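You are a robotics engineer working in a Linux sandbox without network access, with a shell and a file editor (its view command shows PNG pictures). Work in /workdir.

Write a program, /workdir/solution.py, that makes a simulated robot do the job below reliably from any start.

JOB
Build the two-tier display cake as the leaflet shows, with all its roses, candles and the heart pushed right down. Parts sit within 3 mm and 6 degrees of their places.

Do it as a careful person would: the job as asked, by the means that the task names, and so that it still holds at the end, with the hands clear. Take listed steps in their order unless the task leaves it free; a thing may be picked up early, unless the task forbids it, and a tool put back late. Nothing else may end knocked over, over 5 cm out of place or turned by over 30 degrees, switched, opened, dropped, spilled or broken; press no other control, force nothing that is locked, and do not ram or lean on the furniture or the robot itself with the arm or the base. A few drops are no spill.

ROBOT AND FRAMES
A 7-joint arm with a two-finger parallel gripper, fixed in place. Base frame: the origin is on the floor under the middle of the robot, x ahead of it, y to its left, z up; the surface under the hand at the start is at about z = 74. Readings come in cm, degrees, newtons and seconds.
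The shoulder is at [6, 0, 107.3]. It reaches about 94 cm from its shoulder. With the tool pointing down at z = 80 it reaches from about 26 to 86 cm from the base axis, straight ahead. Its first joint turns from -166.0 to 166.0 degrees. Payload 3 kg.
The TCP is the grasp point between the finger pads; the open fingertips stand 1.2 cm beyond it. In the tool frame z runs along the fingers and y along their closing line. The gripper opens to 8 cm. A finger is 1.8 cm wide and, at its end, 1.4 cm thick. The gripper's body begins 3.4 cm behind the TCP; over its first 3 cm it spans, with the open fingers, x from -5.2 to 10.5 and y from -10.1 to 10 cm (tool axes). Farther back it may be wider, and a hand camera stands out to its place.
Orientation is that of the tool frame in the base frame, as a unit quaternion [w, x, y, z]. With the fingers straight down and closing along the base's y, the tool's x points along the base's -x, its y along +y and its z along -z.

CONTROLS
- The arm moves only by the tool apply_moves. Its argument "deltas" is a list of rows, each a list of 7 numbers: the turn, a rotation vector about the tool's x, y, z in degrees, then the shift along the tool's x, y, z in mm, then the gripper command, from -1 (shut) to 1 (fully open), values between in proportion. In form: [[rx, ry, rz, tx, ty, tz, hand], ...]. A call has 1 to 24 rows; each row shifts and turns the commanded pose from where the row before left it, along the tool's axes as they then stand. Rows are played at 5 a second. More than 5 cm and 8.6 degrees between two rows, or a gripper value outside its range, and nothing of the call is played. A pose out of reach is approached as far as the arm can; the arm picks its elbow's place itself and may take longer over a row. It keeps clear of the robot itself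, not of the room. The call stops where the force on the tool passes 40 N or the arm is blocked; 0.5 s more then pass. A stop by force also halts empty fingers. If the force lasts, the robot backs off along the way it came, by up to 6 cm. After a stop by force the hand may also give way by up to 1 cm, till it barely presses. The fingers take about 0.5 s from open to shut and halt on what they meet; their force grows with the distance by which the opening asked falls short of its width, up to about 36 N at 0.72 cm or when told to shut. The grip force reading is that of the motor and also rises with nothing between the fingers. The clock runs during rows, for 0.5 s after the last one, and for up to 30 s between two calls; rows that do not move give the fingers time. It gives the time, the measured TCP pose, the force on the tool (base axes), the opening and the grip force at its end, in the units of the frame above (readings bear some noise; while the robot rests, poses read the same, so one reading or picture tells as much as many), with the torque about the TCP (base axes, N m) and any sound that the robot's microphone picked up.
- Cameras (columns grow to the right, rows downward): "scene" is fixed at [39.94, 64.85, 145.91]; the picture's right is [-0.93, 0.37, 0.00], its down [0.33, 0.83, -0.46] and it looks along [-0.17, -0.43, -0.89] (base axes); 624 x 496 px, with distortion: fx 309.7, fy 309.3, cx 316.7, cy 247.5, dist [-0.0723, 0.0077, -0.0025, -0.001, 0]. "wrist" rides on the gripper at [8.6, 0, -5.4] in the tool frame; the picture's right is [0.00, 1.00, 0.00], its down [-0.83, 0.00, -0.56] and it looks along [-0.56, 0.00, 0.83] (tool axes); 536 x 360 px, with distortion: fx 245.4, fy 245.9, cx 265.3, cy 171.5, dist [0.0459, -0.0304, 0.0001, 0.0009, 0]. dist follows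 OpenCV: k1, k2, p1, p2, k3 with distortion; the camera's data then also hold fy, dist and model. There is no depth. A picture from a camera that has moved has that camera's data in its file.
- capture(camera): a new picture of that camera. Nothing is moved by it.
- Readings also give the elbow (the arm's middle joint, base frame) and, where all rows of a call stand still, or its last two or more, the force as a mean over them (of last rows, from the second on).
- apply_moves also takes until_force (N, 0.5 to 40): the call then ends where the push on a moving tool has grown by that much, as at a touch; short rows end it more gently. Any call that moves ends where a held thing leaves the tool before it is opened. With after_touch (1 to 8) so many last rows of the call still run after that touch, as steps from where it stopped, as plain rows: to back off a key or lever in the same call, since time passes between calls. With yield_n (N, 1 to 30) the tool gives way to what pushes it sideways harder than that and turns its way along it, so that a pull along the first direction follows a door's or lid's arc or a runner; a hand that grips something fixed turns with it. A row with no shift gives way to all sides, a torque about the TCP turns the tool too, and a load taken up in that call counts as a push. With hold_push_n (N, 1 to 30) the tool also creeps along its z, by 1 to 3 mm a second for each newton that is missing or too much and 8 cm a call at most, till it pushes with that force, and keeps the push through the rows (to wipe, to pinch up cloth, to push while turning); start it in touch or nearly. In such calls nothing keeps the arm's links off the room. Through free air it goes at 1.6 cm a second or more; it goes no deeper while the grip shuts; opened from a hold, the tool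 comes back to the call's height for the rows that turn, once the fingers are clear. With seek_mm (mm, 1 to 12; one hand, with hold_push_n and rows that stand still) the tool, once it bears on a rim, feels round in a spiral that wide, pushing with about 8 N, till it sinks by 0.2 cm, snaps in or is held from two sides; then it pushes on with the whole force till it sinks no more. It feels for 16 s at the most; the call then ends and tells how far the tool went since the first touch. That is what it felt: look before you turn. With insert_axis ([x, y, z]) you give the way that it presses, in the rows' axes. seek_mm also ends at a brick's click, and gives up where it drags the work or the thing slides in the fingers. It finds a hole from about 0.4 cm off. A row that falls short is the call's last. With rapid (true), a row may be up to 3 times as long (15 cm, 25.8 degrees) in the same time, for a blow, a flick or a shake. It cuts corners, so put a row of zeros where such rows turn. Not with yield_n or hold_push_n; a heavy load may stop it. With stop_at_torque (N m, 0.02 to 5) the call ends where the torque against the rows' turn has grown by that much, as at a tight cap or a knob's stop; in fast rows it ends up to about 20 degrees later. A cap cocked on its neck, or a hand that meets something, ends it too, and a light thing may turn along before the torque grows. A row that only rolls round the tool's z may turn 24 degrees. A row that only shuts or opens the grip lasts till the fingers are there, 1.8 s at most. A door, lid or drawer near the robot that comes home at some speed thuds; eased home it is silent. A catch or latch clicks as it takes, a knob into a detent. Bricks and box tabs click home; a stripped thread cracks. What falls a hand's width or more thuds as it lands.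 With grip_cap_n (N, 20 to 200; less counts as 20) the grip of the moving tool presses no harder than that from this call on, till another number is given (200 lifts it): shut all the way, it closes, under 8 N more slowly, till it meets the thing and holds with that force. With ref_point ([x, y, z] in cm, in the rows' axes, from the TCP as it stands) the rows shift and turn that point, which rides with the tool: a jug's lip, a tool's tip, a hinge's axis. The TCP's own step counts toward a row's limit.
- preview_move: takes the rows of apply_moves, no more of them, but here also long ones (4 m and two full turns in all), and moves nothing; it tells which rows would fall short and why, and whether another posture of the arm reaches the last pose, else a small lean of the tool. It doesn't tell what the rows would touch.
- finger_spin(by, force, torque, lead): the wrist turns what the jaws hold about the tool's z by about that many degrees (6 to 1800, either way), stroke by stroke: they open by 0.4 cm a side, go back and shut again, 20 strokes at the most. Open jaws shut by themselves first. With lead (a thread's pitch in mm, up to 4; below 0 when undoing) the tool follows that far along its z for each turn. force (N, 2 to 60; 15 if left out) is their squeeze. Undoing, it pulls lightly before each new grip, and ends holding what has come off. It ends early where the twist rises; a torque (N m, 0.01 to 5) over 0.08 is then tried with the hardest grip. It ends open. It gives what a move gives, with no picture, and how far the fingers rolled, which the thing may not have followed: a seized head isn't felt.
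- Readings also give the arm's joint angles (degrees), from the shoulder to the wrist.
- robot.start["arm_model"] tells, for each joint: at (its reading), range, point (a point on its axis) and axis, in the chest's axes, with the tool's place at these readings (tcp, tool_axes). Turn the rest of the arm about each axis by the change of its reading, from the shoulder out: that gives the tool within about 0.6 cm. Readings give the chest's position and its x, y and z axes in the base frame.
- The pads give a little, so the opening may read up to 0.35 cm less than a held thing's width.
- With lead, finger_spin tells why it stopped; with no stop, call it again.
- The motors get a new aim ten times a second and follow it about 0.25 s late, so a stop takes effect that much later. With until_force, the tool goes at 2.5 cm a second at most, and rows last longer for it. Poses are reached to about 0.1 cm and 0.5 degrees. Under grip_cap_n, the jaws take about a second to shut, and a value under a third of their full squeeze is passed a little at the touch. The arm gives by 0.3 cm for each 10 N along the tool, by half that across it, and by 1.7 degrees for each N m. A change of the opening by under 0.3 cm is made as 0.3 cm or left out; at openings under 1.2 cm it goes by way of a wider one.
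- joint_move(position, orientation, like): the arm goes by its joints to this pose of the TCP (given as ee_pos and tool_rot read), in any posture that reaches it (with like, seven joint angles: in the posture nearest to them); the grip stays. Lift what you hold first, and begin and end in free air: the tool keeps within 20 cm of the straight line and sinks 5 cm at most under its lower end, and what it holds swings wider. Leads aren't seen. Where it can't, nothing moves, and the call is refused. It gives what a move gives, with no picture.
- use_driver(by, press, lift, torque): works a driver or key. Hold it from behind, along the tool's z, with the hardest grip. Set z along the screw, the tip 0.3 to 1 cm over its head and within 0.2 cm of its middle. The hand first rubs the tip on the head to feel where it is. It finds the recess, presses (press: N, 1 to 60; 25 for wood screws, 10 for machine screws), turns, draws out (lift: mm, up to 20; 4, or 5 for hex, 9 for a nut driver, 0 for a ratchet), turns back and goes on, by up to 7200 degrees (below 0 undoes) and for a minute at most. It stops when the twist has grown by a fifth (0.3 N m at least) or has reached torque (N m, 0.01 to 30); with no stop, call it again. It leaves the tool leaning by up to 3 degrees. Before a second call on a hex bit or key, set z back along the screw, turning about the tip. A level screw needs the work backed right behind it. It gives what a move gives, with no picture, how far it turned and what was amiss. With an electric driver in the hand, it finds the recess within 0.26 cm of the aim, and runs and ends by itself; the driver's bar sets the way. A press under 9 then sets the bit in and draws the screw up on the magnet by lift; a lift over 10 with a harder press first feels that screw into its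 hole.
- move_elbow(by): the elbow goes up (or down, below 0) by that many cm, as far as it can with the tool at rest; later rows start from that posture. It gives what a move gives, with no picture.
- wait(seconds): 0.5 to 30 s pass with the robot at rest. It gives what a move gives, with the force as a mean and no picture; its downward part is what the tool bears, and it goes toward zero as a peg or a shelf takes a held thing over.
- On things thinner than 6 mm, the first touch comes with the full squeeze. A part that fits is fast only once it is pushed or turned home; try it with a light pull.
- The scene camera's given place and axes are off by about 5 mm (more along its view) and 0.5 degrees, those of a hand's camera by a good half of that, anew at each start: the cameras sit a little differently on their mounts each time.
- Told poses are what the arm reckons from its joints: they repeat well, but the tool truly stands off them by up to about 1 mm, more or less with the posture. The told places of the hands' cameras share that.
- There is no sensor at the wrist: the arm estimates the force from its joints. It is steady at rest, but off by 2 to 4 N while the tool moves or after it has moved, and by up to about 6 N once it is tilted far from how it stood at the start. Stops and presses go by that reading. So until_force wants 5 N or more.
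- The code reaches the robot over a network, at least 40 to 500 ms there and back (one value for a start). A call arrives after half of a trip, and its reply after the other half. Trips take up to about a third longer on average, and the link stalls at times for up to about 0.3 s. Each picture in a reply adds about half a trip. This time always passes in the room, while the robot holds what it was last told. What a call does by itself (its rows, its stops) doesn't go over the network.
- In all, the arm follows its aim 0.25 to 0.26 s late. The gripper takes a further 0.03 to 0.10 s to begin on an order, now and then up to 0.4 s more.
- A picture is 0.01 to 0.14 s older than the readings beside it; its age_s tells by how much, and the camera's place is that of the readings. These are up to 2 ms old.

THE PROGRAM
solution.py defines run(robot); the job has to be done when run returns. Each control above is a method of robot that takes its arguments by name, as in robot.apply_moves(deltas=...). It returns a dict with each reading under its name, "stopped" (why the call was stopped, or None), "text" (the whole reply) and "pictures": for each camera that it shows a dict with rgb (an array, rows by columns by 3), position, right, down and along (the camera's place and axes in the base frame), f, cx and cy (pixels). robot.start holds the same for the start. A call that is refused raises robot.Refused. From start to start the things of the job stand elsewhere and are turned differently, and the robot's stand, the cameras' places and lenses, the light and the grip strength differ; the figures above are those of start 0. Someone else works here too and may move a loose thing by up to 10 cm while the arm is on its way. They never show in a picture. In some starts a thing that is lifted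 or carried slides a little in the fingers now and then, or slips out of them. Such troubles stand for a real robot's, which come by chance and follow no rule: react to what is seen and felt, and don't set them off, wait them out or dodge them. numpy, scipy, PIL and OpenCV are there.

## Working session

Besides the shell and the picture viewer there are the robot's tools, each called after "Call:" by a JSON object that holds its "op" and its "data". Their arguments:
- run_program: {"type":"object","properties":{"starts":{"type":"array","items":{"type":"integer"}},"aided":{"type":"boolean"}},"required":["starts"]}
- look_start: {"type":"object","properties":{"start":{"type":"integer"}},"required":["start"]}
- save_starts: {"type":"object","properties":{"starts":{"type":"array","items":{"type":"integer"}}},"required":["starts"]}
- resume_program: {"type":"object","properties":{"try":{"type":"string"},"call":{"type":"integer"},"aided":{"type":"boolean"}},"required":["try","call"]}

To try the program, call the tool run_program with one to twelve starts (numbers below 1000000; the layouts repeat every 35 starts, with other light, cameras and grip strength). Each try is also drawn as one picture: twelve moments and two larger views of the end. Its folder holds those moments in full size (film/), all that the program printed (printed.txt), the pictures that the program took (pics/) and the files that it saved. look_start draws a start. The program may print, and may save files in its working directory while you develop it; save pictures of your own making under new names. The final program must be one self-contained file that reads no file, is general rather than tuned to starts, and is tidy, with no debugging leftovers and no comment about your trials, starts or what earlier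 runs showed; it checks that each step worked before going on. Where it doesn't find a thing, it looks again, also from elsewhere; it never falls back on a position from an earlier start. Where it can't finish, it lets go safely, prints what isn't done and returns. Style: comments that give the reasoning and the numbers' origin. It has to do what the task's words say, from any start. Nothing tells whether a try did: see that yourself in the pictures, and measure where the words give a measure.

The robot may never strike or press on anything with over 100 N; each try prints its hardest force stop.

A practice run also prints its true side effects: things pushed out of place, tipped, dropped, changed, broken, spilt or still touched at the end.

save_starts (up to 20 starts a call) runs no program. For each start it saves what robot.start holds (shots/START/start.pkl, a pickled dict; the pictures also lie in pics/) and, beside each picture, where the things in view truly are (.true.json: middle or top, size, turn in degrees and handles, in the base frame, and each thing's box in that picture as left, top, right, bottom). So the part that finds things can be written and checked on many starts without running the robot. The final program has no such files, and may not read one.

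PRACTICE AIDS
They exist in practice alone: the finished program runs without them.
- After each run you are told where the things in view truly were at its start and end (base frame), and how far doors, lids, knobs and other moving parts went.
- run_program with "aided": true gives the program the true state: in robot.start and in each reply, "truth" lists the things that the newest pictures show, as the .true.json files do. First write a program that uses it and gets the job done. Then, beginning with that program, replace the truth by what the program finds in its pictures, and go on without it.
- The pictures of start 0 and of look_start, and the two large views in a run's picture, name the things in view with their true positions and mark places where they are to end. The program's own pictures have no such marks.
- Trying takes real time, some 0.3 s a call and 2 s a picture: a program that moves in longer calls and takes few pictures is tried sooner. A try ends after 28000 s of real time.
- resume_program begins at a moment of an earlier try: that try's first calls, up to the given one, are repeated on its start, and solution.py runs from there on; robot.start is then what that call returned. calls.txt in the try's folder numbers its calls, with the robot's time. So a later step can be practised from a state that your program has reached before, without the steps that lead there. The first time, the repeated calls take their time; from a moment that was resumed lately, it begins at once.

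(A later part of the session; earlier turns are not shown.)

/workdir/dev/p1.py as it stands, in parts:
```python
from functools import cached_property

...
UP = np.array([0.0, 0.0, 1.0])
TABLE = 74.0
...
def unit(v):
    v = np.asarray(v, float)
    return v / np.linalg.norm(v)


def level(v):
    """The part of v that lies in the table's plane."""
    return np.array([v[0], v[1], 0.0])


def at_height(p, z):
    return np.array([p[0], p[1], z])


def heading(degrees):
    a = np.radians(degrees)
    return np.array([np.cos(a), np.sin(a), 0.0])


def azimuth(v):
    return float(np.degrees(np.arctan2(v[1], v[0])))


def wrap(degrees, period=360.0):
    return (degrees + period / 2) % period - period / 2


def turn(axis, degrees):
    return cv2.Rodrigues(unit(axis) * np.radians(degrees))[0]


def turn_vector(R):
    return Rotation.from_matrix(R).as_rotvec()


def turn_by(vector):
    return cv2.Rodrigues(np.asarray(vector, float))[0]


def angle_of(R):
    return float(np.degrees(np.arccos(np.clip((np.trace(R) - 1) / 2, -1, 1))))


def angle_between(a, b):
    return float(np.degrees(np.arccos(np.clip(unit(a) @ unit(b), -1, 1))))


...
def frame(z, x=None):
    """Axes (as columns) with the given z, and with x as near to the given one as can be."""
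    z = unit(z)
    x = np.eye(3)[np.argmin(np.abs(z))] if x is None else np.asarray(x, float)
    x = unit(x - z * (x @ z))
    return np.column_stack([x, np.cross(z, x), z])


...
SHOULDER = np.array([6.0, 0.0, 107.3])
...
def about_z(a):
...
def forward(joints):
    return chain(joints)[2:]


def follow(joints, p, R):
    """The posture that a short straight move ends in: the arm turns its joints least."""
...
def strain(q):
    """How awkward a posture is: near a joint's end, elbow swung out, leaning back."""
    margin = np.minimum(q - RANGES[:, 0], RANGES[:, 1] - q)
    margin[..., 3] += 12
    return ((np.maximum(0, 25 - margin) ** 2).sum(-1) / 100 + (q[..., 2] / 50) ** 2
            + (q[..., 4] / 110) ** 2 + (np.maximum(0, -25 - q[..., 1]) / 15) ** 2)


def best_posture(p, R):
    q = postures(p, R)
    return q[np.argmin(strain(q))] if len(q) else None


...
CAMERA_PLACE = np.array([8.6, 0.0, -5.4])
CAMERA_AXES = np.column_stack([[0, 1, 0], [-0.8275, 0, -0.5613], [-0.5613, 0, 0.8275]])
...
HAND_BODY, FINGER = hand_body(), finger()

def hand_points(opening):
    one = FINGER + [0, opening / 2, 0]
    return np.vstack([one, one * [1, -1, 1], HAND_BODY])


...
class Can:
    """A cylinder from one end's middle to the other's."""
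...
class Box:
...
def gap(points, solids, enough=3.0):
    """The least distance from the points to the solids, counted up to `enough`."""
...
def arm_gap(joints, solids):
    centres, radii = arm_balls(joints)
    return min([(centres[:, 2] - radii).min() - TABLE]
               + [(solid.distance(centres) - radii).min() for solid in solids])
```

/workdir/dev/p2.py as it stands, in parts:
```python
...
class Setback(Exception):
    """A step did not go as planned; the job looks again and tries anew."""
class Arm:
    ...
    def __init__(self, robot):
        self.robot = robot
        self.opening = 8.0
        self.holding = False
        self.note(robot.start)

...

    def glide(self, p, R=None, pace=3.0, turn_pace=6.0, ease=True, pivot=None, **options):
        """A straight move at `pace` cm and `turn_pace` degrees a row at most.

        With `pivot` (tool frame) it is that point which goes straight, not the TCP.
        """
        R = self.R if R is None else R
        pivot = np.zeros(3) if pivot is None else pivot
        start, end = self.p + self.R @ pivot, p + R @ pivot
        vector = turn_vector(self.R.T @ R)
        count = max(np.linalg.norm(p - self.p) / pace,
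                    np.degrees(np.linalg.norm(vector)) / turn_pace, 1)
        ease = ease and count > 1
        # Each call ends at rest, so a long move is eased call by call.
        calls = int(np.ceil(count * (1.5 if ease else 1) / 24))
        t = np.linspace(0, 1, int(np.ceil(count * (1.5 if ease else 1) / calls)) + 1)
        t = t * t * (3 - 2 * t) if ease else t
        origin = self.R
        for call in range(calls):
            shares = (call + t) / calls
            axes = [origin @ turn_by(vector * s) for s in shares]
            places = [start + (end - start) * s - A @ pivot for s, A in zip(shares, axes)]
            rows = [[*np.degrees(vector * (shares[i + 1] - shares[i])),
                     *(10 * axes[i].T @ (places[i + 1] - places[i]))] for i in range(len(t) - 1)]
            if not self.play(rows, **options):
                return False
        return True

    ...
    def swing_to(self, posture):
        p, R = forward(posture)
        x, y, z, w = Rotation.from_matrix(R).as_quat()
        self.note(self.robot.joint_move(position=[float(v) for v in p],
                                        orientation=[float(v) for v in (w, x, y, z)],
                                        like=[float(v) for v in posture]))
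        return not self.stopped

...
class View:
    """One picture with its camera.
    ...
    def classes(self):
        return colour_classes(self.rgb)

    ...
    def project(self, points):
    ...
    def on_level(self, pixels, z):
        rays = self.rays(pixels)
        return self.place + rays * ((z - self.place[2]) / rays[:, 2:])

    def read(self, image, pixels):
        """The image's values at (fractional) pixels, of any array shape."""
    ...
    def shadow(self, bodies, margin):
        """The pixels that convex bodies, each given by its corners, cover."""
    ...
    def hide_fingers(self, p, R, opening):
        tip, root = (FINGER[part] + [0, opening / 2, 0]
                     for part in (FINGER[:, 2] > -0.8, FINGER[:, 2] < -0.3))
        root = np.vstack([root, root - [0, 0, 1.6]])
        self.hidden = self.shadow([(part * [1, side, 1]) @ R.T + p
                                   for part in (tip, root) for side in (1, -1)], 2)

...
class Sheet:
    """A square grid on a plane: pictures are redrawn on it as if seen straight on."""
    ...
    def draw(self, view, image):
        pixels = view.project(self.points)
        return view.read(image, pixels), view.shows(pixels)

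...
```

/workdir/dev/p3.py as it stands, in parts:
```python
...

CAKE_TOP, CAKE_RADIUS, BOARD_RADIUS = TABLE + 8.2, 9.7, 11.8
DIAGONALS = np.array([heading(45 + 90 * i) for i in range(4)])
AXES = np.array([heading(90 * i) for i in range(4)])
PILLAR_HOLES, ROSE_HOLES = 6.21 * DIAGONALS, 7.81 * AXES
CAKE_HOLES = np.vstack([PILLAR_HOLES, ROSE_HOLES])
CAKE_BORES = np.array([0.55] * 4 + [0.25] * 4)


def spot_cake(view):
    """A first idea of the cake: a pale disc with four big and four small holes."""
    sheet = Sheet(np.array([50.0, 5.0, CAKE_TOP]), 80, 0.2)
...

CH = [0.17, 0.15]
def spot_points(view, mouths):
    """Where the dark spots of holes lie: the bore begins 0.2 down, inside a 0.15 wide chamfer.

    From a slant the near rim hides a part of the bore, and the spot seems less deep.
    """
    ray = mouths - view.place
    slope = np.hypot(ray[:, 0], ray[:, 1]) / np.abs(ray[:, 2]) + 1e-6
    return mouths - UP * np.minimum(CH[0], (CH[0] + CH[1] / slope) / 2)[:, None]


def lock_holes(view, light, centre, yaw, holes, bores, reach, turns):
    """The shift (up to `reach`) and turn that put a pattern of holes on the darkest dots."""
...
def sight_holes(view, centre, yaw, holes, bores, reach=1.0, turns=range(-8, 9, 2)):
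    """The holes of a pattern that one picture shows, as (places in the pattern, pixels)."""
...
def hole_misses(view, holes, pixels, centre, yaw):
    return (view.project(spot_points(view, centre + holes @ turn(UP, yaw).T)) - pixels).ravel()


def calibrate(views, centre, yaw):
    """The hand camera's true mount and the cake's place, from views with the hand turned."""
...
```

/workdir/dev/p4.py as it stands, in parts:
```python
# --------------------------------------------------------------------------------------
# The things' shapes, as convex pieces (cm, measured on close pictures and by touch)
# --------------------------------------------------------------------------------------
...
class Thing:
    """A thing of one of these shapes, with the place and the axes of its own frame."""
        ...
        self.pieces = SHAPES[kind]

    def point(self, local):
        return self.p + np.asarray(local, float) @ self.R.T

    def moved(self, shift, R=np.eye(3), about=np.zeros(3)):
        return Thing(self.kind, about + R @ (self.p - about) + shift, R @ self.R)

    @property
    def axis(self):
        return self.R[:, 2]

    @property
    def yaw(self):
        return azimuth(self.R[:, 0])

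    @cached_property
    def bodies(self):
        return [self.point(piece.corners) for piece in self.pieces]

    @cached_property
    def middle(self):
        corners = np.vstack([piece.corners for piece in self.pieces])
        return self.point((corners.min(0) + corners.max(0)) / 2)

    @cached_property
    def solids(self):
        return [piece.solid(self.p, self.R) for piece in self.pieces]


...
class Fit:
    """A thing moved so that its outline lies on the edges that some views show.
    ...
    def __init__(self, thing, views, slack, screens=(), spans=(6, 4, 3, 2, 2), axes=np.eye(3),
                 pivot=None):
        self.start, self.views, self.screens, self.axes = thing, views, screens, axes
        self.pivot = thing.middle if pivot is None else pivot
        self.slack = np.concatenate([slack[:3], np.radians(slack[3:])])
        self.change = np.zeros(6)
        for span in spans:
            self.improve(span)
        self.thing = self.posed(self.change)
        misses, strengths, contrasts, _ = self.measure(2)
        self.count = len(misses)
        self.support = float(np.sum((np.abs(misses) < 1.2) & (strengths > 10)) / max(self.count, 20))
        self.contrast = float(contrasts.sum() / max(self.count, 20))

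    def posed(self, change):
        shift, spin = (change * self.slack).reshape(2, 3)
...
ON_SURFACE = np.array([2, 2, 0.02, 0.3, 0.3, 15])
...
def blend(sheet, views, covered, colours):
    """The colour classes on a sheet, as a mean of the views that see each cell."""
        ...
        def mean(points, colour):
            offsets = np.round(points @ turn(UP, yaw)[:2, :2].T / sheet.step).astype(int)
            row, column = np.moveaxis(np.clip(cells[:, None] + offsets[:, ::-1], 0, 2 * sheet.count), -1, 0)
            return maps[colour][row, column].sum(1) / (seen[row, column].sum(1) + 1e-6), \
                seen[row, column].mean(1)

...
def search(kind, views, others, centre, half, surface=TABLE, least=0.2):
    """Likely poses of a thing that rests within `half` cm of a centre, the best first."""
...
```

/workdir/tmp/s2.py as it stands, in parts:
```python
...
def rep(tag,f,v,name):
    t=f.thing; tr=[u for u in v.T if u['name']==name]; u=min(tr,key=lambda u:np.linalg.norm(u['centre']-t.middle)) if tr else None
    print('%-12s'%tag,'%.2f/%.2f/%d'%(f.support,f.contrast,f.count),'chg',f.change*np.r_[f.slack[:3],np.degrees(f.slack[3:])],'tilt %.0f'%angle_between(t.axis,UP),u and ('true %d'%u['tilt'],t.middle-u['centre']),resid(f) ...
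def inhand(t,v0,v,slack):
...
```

View /workdir/tmp/a.png

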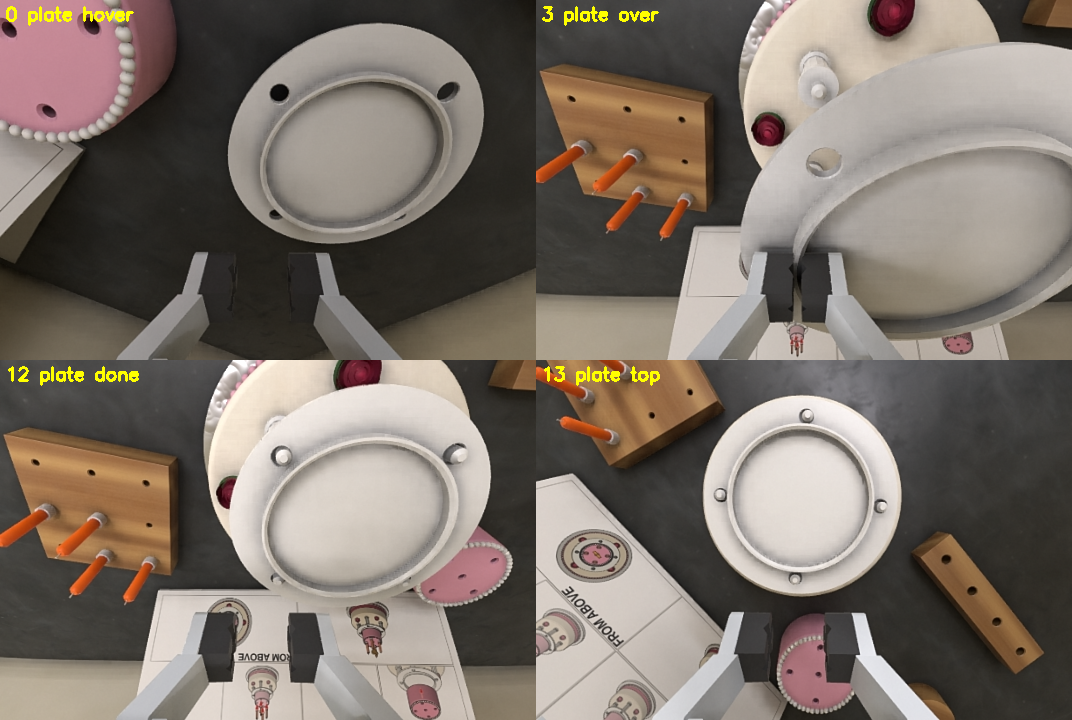

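```bash
cd /workdir/dev; python3 - <<'E'
s=open('p3.py').read()
s=s.replace('CH = [0.17, 0.15]\n','').replace('np.minimum(CH[0], (CH[0] + CH[1] / slope) / 2)','np.minimum(0.17, (0.17 + 0.15 / slope) / 2)').replace('the bore begins 0.2 down, inside a 0.15 wide chamfer','the bore begins 0.17 down, in a 0.15 wide chamfer')
s=s.replace('''CAKE_TOP, CAKE_RADIUS, BOARD_RADIUS = TABLE + 8.2, 9.7, 11.8
''','''CAKE_HEIGHT, TIER_HEIGHT, PLATE_FLOOR, PILLAR_SHOULDER = 8.2, 5.5, 0.4, 7.48
CAKE_TOP = TABLE + CAKE_HEIGHT
''').replace('''CAKE_BORES = np.array([0.55] * 4 + [0.25] * 4)
''','''CAKE_BORES = np.array([0.55] * 4 + [0.25] * 4)
TIER_HOLES, TIER_BORES = np.vstack([np.zeros(3), 3.39 * DIAGONALS]), np.full(5, 0.26)
# Spikes stand 0.6 above the table in the nine holes of the wooden block.
BLOCK_SITES = np.array([[x, y, 0.6] for x in (-5.2, 0, 5.2) for y in (-5.2, 0, 5.2)])
''')
open('p3.py','w').write(s)
s=open('p2.py').read()
s=s.replace("        self.holding = False\n","")
open('p2.py','w').write(s)
s=open('p1.py').read()
s=s.replace('''def hand_points(opening):
    one = FINGER + [0, opening / 2, 0]
    return np.vstack([one, one * [1, -1, 1], HAND_BODY])
''','''def finger_points(opening):
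    one = FINGER + [0, opening / 2, 0]
    return np.vstack([one, one * [1, -1, 1]])
''')
open('p1.py','w').write(s)
s=open('p4.py').read()
s=s.replace('''    @property
    def axis(self):''','''    def seen_from(self, p, R):
        """The same thing in the frame of a tool that stands at p, R."""
        return self.moved(-R.T @ p, R.T)

    @property
    def axis(self):''')
s=s.replace('''    @cached_property
    def middle(self):
        corners''','''    @cached_property
    def corners(self):
        return np.vstack(self.bodies)

    @cached_property
    def middle(self):
        corners''')
s=s.replace('''        self.contrast = float(contrasts.sum() / max(self.count, 20))
''','''        self.contrast = float(contrasts.sum() / max(self.count, 20))
        self.merit = self.support ** 2 * max(self.contrast, 0)
''')
open('p4.py','w').write(s)
E
cat > p5.py <<'E'


# --------------------------------------------------------------------------------------
# Getting about without touching anything
# --------------------------------------------------------------------------------------

class Scene:
    """What is known of the table. `stack` is the cake with all that has been put on it."""

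    def __init__(self):
        self.walls, self.fixtures, self.stack, self.loose = [], [], [], []
        self.held = None  # in the tool's frame

    @property
    def cake(self):
        return self.stack[0]

    def things(self, but=()):
        return [thing for thing in self.fixtures + self.stack + self.loose if thing not in but]

    def solids(self, but=()):
        return self.walls + [solid for thing in self.things(but) for solid in thing.solids]

    def mounted(self, kind):
        return [thing for thing in self.stack if thing.kind == kind]

    def lying_about(self, kind):
        return [thing for thing in self.loose if thing.kind == kind]

    def replace(self, old, new):
        for group in (self.stack, self.loose):
            group[:] = [new if thing is old else thing for thing in group]
        return new

    def move_stack(self, shift, degrees=0.0, about=np.zeros(3)):
        self.stack = [thing.moved(level(shift), turn(UP, degrees), about) for thing in self.stack]


class Pilot:
    """Plans and makes free moves among the things of the scene."""

    def __init__(self, arm, scene):
        self.arm, self.scene = arm, scene

    def room(self, p, R, opening, work=(), laden=True):
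        """The hand's clearance from everything, and that of its fingers from their work.

        The things in `work`, and the table, are known well: the fingers may go close to them.
        """
        fingers, body = finger_points(opening), HAND_BODY @ R.T + p
        if laden and self.scene.held:
            fingers = np.vstack([fingers, self.scene.held.corners])
        fingers = fingers @ R.T + p
        near = [solid for thing in work for solid in thing.solids]
        clear = min(gap(np.vstack([fingers, body]), self.scene.solids(work)), gap(body, near),
                    body[:, 2].min() - TABLE)
        return clear, min(fingers[:, 2].min() - TABLE, gap(fingers, near, 99))

    def in_the_open(self, p, R, margin=2.5):
        """Clear of what is known, and 7 cm up: above a low thing that was moved or not seen."""
        clear, height = self.room(p, R, self.arm.width)
        return clear >= margin and height >= 7

    def slide(self, posture, poses):
        """The postures along a straight move, or None where the arm can't follow it."""
        track, solids = [], self.scene.solids()
        for p, R in poses:
            posture = follow(posture, p, R)
            if posture is None or arm_gap(posture, solids) < 0.5:
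                return None
            track.append(posture)
        return track

    def exits(self, p, R, posture):
        """Places in the open that a straight move joins to a pose, as (length, posture)."""
        inward = unit(level(SHOULDER - p))
        first = min(self.room(p, R, self.arm.width))
        found = [(0.0, posture)] if self.in_the_open(p, R) else []
        for way in (UP, -R[:, 2], unit(UP + 0.6 * inward), unit(0.4 * UP + inward)):
            q = posture
            for length in (1.5, 3, 5, 7.5, 10, 13, 16, 20, 24, 29, 34):
                there = p + way * length
                track = self.slide(q, [(there, R)])
                if not track or min(self.room(there, R, self.arm.width)) < min(first - 0.05, 1):
                    break
                q = track[0]
                if self.in_the_open(there, R):
                    found.append((length + (0 if way is UP else 2), q))
        return found

    def swing_is_free(self, start, end):
        solids = self.scene.solids()
        count = int(np.abs(end - start).max() / 3) + 2
        for t in sorted(np.linspace(0, 1, count), key=lambda t: abs(t - 0.5)):
            q = start + (end - start) * t
            # The real path may differ a little from the planned one, most in its middle.
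            margin = 2.4 + 0.5 * min(1, 6 * min(t, 1 - t))
            if not self.in_the_open(*forward(q), margin) or arm_gap(q, solids) < 1.5:
                return False
        return True

    def line_is_free(self, p, R, posture):
        arm = self.arm
        vector = turn_vector(arm.R.T @ R)
        count = int(max(np.linalg.norm(p - arm.p) / 1.5, angle_of(arm.R.T @ R) / 6)) + 1
        poses = [(arm.p + (p - arm.p) * t, arm.R @ turn_by(vector * t))
                 for t in np.linspace(0, 1, count + 1)]
        rooms = [min(self.room(*pose, arm.width)) for pose in poses]
        if min(rooms) < min(rooms[0] - 0.05, rooms[-1] - 0.05, 2.0):
            return False
        if np.linalg.norm(level(p - arm.p)) > 12 and not self.in_the_open(*poses[count // 2]):
            return False
        track = self.slide(arm.q, poses)
        return (track is not None and np.abs(track[-1] - posture).max() < 30
                and max(strain(q) for q in track) < max(strain(arm.q), strain(posture)) + 2)

    def route(self, p, R, posture):
        """The postures between which to swing, on the way from here to a pose."""
        arm = self.arm
        outs, ins = self.exits(arm.p, arm.R, arm.q), self.exits(p, R, posture)
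        pairs = sorted((a + b, i, j) for i, (a, _) in enumerate(outs)
                       for j, (b, _) in enumerate(ins))
        for _, i, j in pairs[:150:2] + pairs[150::9]:
            if self.swing_is_free(outs[i][1], ins[j][1]):
                return [outs[i][1], ins[j][1]]
        # Else by way of a folded posture, high and near the base.
        for _, out in outs[::-3]:
            for _, into in ins[::-3]:
                folded = np.array([(out[0] + into[0]) / 2, -15, 0, 115, 0, 90,
                                   (out[6] + into[6]) / 2])
                if self.swing_is_free(out, folded) and self.swing_is_free(folded, into):
                    return [out, folded, into]
        raise Setback("there is no free way to %s" % np.round(p))

    def swing(self, goal, depth=0):
        """joint_move, in halves where it would stray far or is refused."""
        start = self.arm.q
        ends = forward(start)[0], forward(goal)[0]
        middle = forward((start + goal) / 2)[0]
        if np.linalg.norm(middle - np.mean(ends, 0)) < 9 or depth > 2:
            try:
                return self.arm.must(self.arm.swing_to(goal))
            except self.arm.robot.Refused:
                if depth > 2:
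                    raise Setback("the arm can't swing there")
        self.swing((start + goal) / 2, depth + 1)
        self.swing(goal, depth + 1)

    def travel(self, p, R, posture):
        """Takes the hand to a pose by a free way."""
        arm = self.arm
        if angle_of(arm.R.T @ R) > 60 or not self.line_is_free(p, R, posture):
            way = self.route(p, R, posture)
            out = forward(way[0])[0]
            if np.linalg.norm(out - arm.p) > 0.5:
                arm.must(arm.glide(out))
            for goal in way[1:]:
                self.swing(goal)
        if np.linalg.norm(p - arm.p) > 0.3 or angle_of(arm.R.T @ R) > 1.5:
            arm.must(arm.glide(p, R))

    def viewpoint(self, target, distance, slants, avoid):
        """An easy pose from which the camera sees `target` in the middle of its picture.

        `avoid` lists camera places that were used already: a new view should differ.
        """
        choices, solids = [], self.scene.solids()
        for slant in slants:
            for side in range(0, 360, 45) if slant else [0]:
                out = UP * np.cos(np.radians(slant)) + heading(side) * np.sin(np.radians(slant))
                eye = target + out * distance
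                if any(angle_between(out, used - target) < 20 for used in avoid):
                    continue
                hidden = 6 * (gap(np.linspace(target + 5.5 * out, eye, 20), solids) < 0.5)
                for roll in range(0, 360, 20):
                    # Aimed 7 degrees off, since the fingers fill the picture's lower edge.
                    R = frame(-out, heading(roll)) @ turn([1, 0, 0], -7) @ CAMERA_AXES.T
                    p = eye - R @ CAMERA_PLACE
                    q = best_posture(p, R)
                    if q is not None:
                        cost = (strain(q) + np.abs(q - self.arm.q).max() / 60 + hidden
                                + abs(slant - slants[0]) / 6)
                        choices.append((cost, p, R, q))
        for _, p, R, q in sorted(choices, key=lambda c: c[0]):
            if min(self.room(p, R, self.arm.width)) > 2.5 and arm_gap(q, solids) > 2:
                return p, R, q
        return None

    def choose(self, candidates, opening, work, rise):
        """The best of some working poses, each given as (cost, p, R), or None.

        The hand must be able to come straight down to it from `rise` above.
        """
        best = None
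        for prior, p, R in sorted(candidates, key=lambda c: c[0]):
            if best and prior >= best.cost:
                break
            q = best_posture(p, R)
            if q is None or (best and prior + strain(q) / 2 >= best.cost):
                continue
            poses = [(p + UP * h, R) for h in np.linspace(0, rise, int(rise / 1.5) + 2)]
            least = 3.0
            for pose in poses:
                clear, close = self.room(*pose, opening, work, laden=False)
                least = min(least, clear if close > 0.08 else 0)
                if least < 0.3:
                    break
            track = self.slide(q, poses) if least >= 0.3 else None
            if track:
                cost = prior + max(strain(q), strain(track[-1])) / 2 + 3 * max(0, 1.2 - least) ** 2
                if not best or cost < best.cost:
                    best = Station(cost, p, R, opening, rise, track[-1])
        return best


# A working pose, the fingers' opening, and the posture of the arm `rise` cm above the pose.
Station = namedtuple("Station", "cost p R opening rise posture")
E
sed -i 's/^from functools import cached_property/from collections import namedtuple\nfrom functools import cached_property/' p1.py
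python3 - <<'E'
s=open('p2.py').read()
s=s.replace('''    def glide(self, p, R=None''','''    def must(self, arrived):
        if not arrived:
            raise Setback("the arm was stopped: %s" % self.stopped)

    def glide(self, p, R=None''')
open('p2.py','w').write(s)
E
cat > p6.py <<'E'


# --------------------------------------------------------------------------------------
# Finding out what stands where
# --------------------------------------------------------------------------------------

# What is sought on the table, and how many. Big things come first: they hide the small.
KIT = {"tier": 1, "plate": 1, "block": 1, "bar": 1, "riser": 1,
       "pillar": 4, "heart": 1, "rose": 4, "candle": 4}
HOLDERS = ("block", "bar", "riser")
STANDING = np.array([0.6, 0.6, 0.05, 1, 1, 1])


def convincing(fit):
    return fit.support > 0.62 and fit.contrast > 0.2


def overlap(thing, others):
    return any(gap(thing.corners, other.solids) < -0.4 or gap(other.corners, thing.solids) < -0.4
               for other in others)


def find_leaflet(views, cake):
    """The leaflet leans back, by about 27 degrees, behind the cake and square to its holes."""
    covered = [view.shadow(cake.bodies, 2) for view in views]
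    sheet = Sheet(cake.p, 48, 0.5, cake.R)
    maps, seen = blend(sheet, views, covered, ["white"])
    best = (0.15, None)
    for away in AXES:
        along, across = sheet.x * away[0] + sheet.y * away[1], sheet.x * away[1] - sheet.y * away[0]
        strip = seen & (np.abs(across) < 18)
        for foot in np.arange(14, 42, 0.5):
            before, behind = (maps["white"][strip & (np.abs(along - foot - by) < 1.6)]
                              for by in (-1.7, 1.7))
            if min(len(before), len(behind)) > 60 and behind.mean() - before.mean() > best[0]:
                R = cake.R @ frame(UP, np.cross(away, UP)) @ turn([1, 0, 0], -27)
                best = (behind.mean() - before.mean(), Thing("leaflet", cake.point(away * foot), R))
    if best[1] is None:
        return None
    return Fit(best[1], views, np.array([4, 0.7, 0.05, 1.5, 0.2, 5]), cake.solids,
               (12, 8, 4, 2, 2), frame(UP, best[1].R[:, 0]), best[1].p).thing


def find_walls(views, things, cake):
    """The room's beige walls, where they rise from the table's edge."""
    covered = [view.shadow([body for thing in things for body in thing.bodies], 4) for view in views]
    sheet = Sheet(cake.p, 85, 1.0, cake.R)
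    maps, seen = blend(sheet, views, covered, ["beige"])
    walls = []
    for away in AXES:
        if (cake.R @ away) @ unit(level(SHOULDER - cake.p)) > 0.7:
            continue
        along, across = sheet.x * away[0] + sheet.y * away[1], sheet.x * away[1] - sheet.y * away[0]
        for foot in range(28, 78):
            band = maps["beige"][seen & (np.abs(across) < 35) & (along > foot) & (along < foot + 7)]
            if len(band) > 100 and band.mean() > 0.5:
                walls.append(Box(cake.point(away * (foot + 50)), cake.R @ frame(UP, away),
                                 (100, 500, 500)))
                break
    return walls


class Eyes:
    """Takes the pictures and keeps the scene up to date with them."""

    def __init__(self, arm, pilot, scene):
        self.arm, self.pilot, self.scene = arm, pilot, scene
        self.mount, self.gains = np.zeros(6), np.ones(3)

    def look(self, past_load=False):
        arm = self.arm
        picture = arm.robot.capture(camera="wrist")["pictures"]["wrist"]
        view = View(picture, self.mount, self.gains)
        view.hide_fingers(arm.p, arm.R, arm.width)
        if past_load and self.scene.held:
            view.hidden |= view.shadow(self.scene.held.moved(arm.p, arm.R).bodies, 5)
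        keep(self, picture, view)  #DBG
        return view

    def look_at(self, target, distance, slants=(0, 15, 30), avoid=()):
        for extra in (0, 4, 9, 16):
            pose = self.pilot.viewpoint(target, distance + extra, slants, avoid)
            if pose:
                self.pilot.travel(*pose)
                return self.look(past_load=True)
        raise Setback("no place to look at %s from" % np.round(target))

    def overview(self, places, distance=44):
        """Views from above places that are given across and beyond the cake."""
        views = []
        for across, beyond in places:
            try:
                views.append(self.look_at(self.scene.cake.point([across, beyond, 0]), distance))
            except Setback:
                # Some of these places may be out of reach; a stop, though, is for the job.
                self.arm.must(not self.arm.stopped)
        return views

    def set_cake(self, centre, yaw):
        """The cake's frame has its y along the row of holes that leads away from the robot."""
        toward = self.scene.fixtures[0].R[:, 1] if self.scene.fixtures else centre - SHOULDER
        yaw = azimuth(toward) - 90 + wrap(yaw - azimuth(toward), 90)
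        self.scene.stack = [Thing("cake", at_height(centre, TABLE), turn(UP, yaw))]

    def find_cake(self, views):
        spot, score = max(map(spot_cake, views), key=lambda found: found[1])
        for side in (0, 40, -40, 80, -80):
            if score > 5.5:
                break
            target = at_height(SHOULDER + 55 * heading(self.arm.q[0] + side), TABLE)
            spot, score = spot_cake(self.look_at(target, 44))
        if score <= 5.5:
            raise Setback("the cake is not seen")
        self.set_cake(*spot)

    def get_bearings(self):
        """Finds the cake, the leaflet and the walls, and calibrates the hand camera."""
        arm, scene = self.arm, self.scene
        fixed = View(arm.robot.capture(camera="scene")["pictures"]["scene"])
        scene.walls = [Can(fixed.place - 2 * UP, fixed.place + 10 * UP, 6)]
        self.find_cake([fixed, self.look()])
        views = self.overview([(0, -4)])
        self.find_cake(views)
        leaflet = find_leaflet(views, scene.cake)
        scene.fixtures = [leaflet] if leaflet else []
        scene.walls += find_walls(views + [fixed], scene.things(), scene.cake)
        view = self.look_at(scene.cake.point(UP * CAKE_HEIGHT), 22)
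        self.find_cake([view])
        # The cake's bare middle is the grey card: in plain light it reads (200, 188, 166).
        top = scene.cake.point(UP * CAKE_HEIGHT)
        cream = np.median(Sheet(top, 2.5, 0.25).draw(view, view.rgb)[0], (0, 1)) / self.gains
        gains = np.array([200, 188, 166]) / cream
        self.gains = gains / gains.mean() * np.clip(gains.mean(), 0.85, 1.25)
        # Four views, the hand rolled a quarter turn between them, tell mount from place.
        p, R = top + 9 * UP, frame(-UP, SHOULDER - top)
        R = R @ turn(UP, 100 - best_posture(p, R)[6])
        self.pilot.travel(p, R, best_posture(p, R))
        views = [self.look()]
        for _ in range(3):
            arm.must(arm.glide(p, arm.R @ turn(UP, -90), turn_pace=20))
            views.append(self.look())
        self.mount, centre, yaw, miss = calibrate(views, top, scene.cake.yaw)
        log("cal", self.mount[:3], centre, yaw, miss, "gains", gains, "leaflet", leaflet and (scene.cake.R.T @ (leaflet.p - scene.cake.p), angle_between(leaflet.axis, UP)), "walls", [scene.cake.R.T @ (w.centre - 50 * w.axes[:, 0] - scene.cake.p) for w in scene.walls[1:]])  #DBG
        if miss > 0.8:
            self.mount = np.zeros(6)
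            raise Setback("the views of the cake don't agree")
        self.set_cake(centre, yaw)

    # ---- the loose things ---------------------------------------------------------------

    def missing(self, kind):
        scene = self.scene
        have = scene.mounted(kind) + scene.lying_about(kind)
        return KIT[kind] - len(have) - bool(scene.held and scene.held.kind == kind)

    def find(self, kind, views):
        """Adds those things of a kind to the scene that the views show on the table."""
        scene, wanted = self.scene, self.missing(kind)
        if wanted <= 0:
            return
        others, screens = scene.things(), scene.solids()
        guesses = search(kind, views, others, scene.cake.p, 64)
        # The robot's own white base is in the pictures, too.
        guesses = [guess for guess in guesses if np.linalg.norm(guess.p[:2]) > 24]
        fits = [Fit(guess, views, ON_SURFACE, screens) for guess in guesses[:3 * wanted + 3]]
        log(" ", kind, " ".join("%.2f/%.2f" % (f.support, f.contrast) for f in fits))  #DBG
        for fit in sorted(filter(convincing, fits), key=lambda fit: -fit.merit):
            if self.missing(kind) > 0 and not overlap(fit.thing, scene.things()):
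                scene.loose.append(fit.thing)

    def find_standing(self, views):
        """Adds the roses and candles that stand in the block's holes."""
        scene = self.scene
        for block in scene.lying_about("block"):
            fits = [max((Fit(Thing(kind, site), views, STANDING, scene.solids(), (3, 2, 2))
                         for kind in ("rose", "candle")), key=lambda fit: fit.merit)
                    for site in block.point(BLOCK_SITES)]
            log("  sites", " ".join("%s%.2f/%.2f" % (f.thing.kind[0], f.support, f.contrast) for f in fits))  #DBG
            for fit in sorted(filter(convincing, fits), key=lambda fit: -fit.merit):
                if self.missing(fit.thing.kind) > 0:
                    scene.loose.append(fit.thing)

    def survey(self):
        """Looks over the whole table, and again from nearer places while a part is missing."""
        scene, views = self.scene, []
        for places, distance in (([(0, -4), (-28, -4), (26, -6)], 44),
                                 ([(14, 13), (-14, 13), (-36, 6), (-18, -22), (18, -22)], 34)):
            views += self.overview(places, distance)
            self.track_cake(views)
            scene.loose = []
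            for kind in KIT:
                self.find(kind, views)
                if kind == "block":
                    self.find_standing(views)
            log("survey", [(t.kind, *np.round(scene.cake.R.T @ (t.middle - scene.cake.p)).astype(int).tolist()) for t in scene.loose], "missing", {k: self.missing(k) for k in KIT if self.missing(k)})  #DBG
            if not any(self.missing(kind) for kind in KIT if kind not in HOLDERS):
                break

    def refit(self, thing, views, slack, spans=(6, 4, 3, 2, 2)):
        return Fit(thing, views, slack, self.scene.solids((thing,)), spans)

    def confirm(self, thing, views):
        """A loose part as near views show it; a setback if it isn't there any more."""
        standing = thing.axis[2] > 0.95 and thing.kind in ("rose", "candle")
        slack = STANDING if standing else ON_SURFACE * [0.4, 0.4, 1, 1, 1, 0.4]
        fit = self.refit(thing, views, slack, (10, 6, 4, 3, 2, 2))
        log("  confirm", thing.kind, "%.2f/%.2f/%d" % (fit.support, fit.contrast, fit.count), fit.thing.middle - thing.middle, err(fit.thing))  #DBG
        if not convincing(fit):
            raise Setback("the %s is not where it was" % thing.kind)
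        return self.scene.replace(thing, self.by_holes(fit.thing, views[-1]))

    def by_holes(self, thing, view):
        """The plate's and the tier's turn show only in their holes, which also place them best."""
        if thing.kind not in ("plate", "tier"):
            return thing
        height, holes, bores = ((PLATE_FLOOR, PILLAR_HOLES, CAKE_BORES[:4]) if thing.kind == "plate"
                                else (TIER_HEIGHT, TIER_HOLES, TIER_BORES))
        top = thing.point(UP * height)
        holes, pixels, _, yaw = sight_holes(view, top, thing.yaw, holes, bores, 0.6, range(-45, 45, 2))
        if len(holes) < (2 if thing.kind == "plate" else 4):
            raise Setback("the %s's holes are not seen" % thing.kind)
        # The plate's rim is a better mark of its middle than its two to four holes.
        anchor = 200 if thing.kind == "plate" else 0
        fit = least_squares(lambda x: [*hole_misses(view, holes, pixels, at_height(x, top[2]), x[2]),
                                       *anchor * (x[:2] - top[:2])], [*top[:2], yaw])
        log("    holes", len(holes), fit.x[:2] - top[:2], "yaw %.1f" % wrap(fit.x[2], 90), "rms %.2f" % np.sqrt(np.mean(fit.fun ** 2)))  #DBG
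        return Thing(thing.kind, at_height(fit.x, thing.p[2]),
                     turn(UP, thing.yaw + wrap(fit.x[2] - thing.yaw, 90)))

    def inspect(self, part):
        """A close look at a loose part and its neighbours. Returns the part and the view."""
        scene = self.scene
        top = at_height(part.middle, part.corners[:, 2].max())
        view = self.look_at(top, 19, (25, 35, 15) if part.kind == "candle" else (0, 15, 30))
        part = self.confirm(part, [view])
        for other in scene.loose:
            if other is not part and other.kind in ("pillar", "heart") \
                    and np.linalg.norm(other.middle - part.middle) < 12:
                fit = self.refit(other, [view], ON_SURFACE * [0.2, 0.2, 1, 1, 1, 0.3])
                if convincing(fit):
                    scene.replace(other, fit.thing)
        return part, view

    # ---- the cake and what stands on it -------------------------------------------------

    def track_cake(self, views):
        """Follows the cake, by its outline, if someone has moved it. Tells whether so."""
        scene = self.scene
        others = [thing for thing in scene.things() if thing not in scene.stack]
        screens = [solid for thing in scene.things((scene.cake,)) for solid in thing.solids]
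        slack = ON_SURFACE * [1, 1, 1, 1, 1, 0.01]
        fit = Fit(scene.cake, views, slack, screens)
        log("  cake %.2f/%.2f/%d" % (fit.support, fit.contrast, fit.count), fit.thing.p - scene.cake.p)  #DBG
        if fit.support < 0.6:
            guesses = search("cake", views, others, scene.cake.p, 14)[:3]
            fit = max([fit] + [Fit(guess, views, slack) for guess in guesses], key=lambda f: f.merit)
        moved = fit.support > 0.45 and np.linalg.norm(fit.thing.p - scene.cake.p) > 0.7
        if moved:
            scene.move_stack(fit.thing.p - scene.cake.p)
        return moved

    def landmarks(self, view, turns):
        """Pairs of where marks on the top of the stack were thought to be and are seen."""
        scene = self.scene
        for plate in scene.mounted("plate"):
            if not scene.mounted("tier"):
                fit = Fit(plate, [view], np.array([0.5, 0.5, 0.02, 0.2, 0.2, 0.1]))
                log("  plate %.2f/%.2f/%d" % (fit.support, fit.contrast, fit.count))  #DBG
                return [(plate.p, fit.thing.p)] * (fit.support > 0.6)
        base = (scene.mounted("tier") or [scene.cake])[0]
        height, holes, bores = ((CAKE_HEIGHT, CAKE_HOLES, CAKE_BORES) if base is scene.cake
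                                else (TIER_HEIGHT, TIER_HOLES, TIER_BORES))
        top, pairs = base.point(UP * height), []
        parts = [thing for thing in scene.stack if abs(thing.p[2] + 2.5 - top[2]) < 1]
        free = np.array([all(np.linalg.norm(level(part.p - mouth)) > 1 for part in parts)
                         for mouth in base.point(holes)])
        if free.any():
            found, pixels = sight_holes(view, top, base.yaw, holes[free], bores[free], 0.8, turns)[:2]
            for hole, pixel in zip(found, pixels):
                mouth = base.point(hole + UP * height)
                depth = spot_points(view, mouth[None])[0, 2]
                pairs.append((mouth, view.on_level(pixel, depth)[0]))
        if base is scene.cake and len(pairs) < 3:
            for rose in scene.mounted("rose"):
                fit = self.refit(rose, [view], STANDING)
                pairs += [(rose.p, fit.thing.p)] * (fit.support > 0.6)
        return pairs

    def locate_stack(self):
        """Measures, from straight above, where the top of the stack is now."""
        scene, used, turns = self.scene, [], range(-4, 5, 2)
        for _ in range(4):
            base = (scene.mounted("tier") or scene.mounted("plate") or [scene.cake])[0]
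            # From 14 cm the plate's rim stands out beyond the cake's, against the dark table.
            height, distance = {"cake": (CAKE_HEIGHT, 22), "plate": (PLATE_FLOOR, 14),
                                "tier": (TIER_HEIGHT, 17)}[base.kind]
            view = self.look_at(base.point(UP * height), distance, avoid=used)
            if base.kind != "plate" and self.track_cake([view]):
                self.turn_stack(view)
                continue
            pairs = self.landmarks(view, turns)
            if pairs:
                thought, seen = (np.array(side)[:, :2] for side in zip(*pairs))
                a, b = thought - thought.mean(0), seen - seen.mean(0)
                # The 3 cm squared keep the turn as it was where there is but one mark.
                by = np.arctan2((a[:, 0] * b[:, 1] - a[:, 1] * b[:, 0]).sum(), (a * b).sum() + 3)
                log("  stack", len(pairs), seen.mean(0) - thought.mean(0), "turn %.2f" % np.degrees(by), "res %.2f" % np.abs(b - a @ about_z(by)[:2, :2].T).max())  #DBG
                if np.abs(b - a @ about_z(by)[:2, :2].T).max() < 0.25:
                    scene.move_stack(seen.mean(0) - thought.mean(0), np.degrees(by),
                                     at_height(thought.mean(0), 0))
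                    return
            used.append(view.place)
            self.track_cake(self.overview([(0, -4)]))
        raise Setback("the cake's holes are not found")

    def turn_stack(self, view):
        """After the cake was moved: the turn that puts its roses on red, else its holes on dark."""
        scene = self.scene
        base = (scene.mounted("tier") or [scene.cake])[0]
        if base is scene.cake and scene.mounted("rose"):
            heads = np.vstack([rose.bodies[0] for rose in scene.mounted("rose")]) - base.p
            by = max(range(-44, 45), key=lambda by: view.read(
                view.classes["red"], view.project(base.p + heads @ turn(UP, by).T)).sum())
        else:
            height, holes, bores = ((CAKE_HEIGHT, CAKE_HOLES, CAKE_BORES) if base is scene.cake
                                    else (TIER_HEIGHT, TIER_HOLES, TIER_BORES))
            by = lock_holes(view, view.rgb.mean(2), base.point(UP * height), base.yaw, holes, bores,
                            1.0, range(-44, 45, 2))[1] - base.yaw
        scene.move_stack(np.zeros(3), by, base.p)
E
```

```text
(no output)
```

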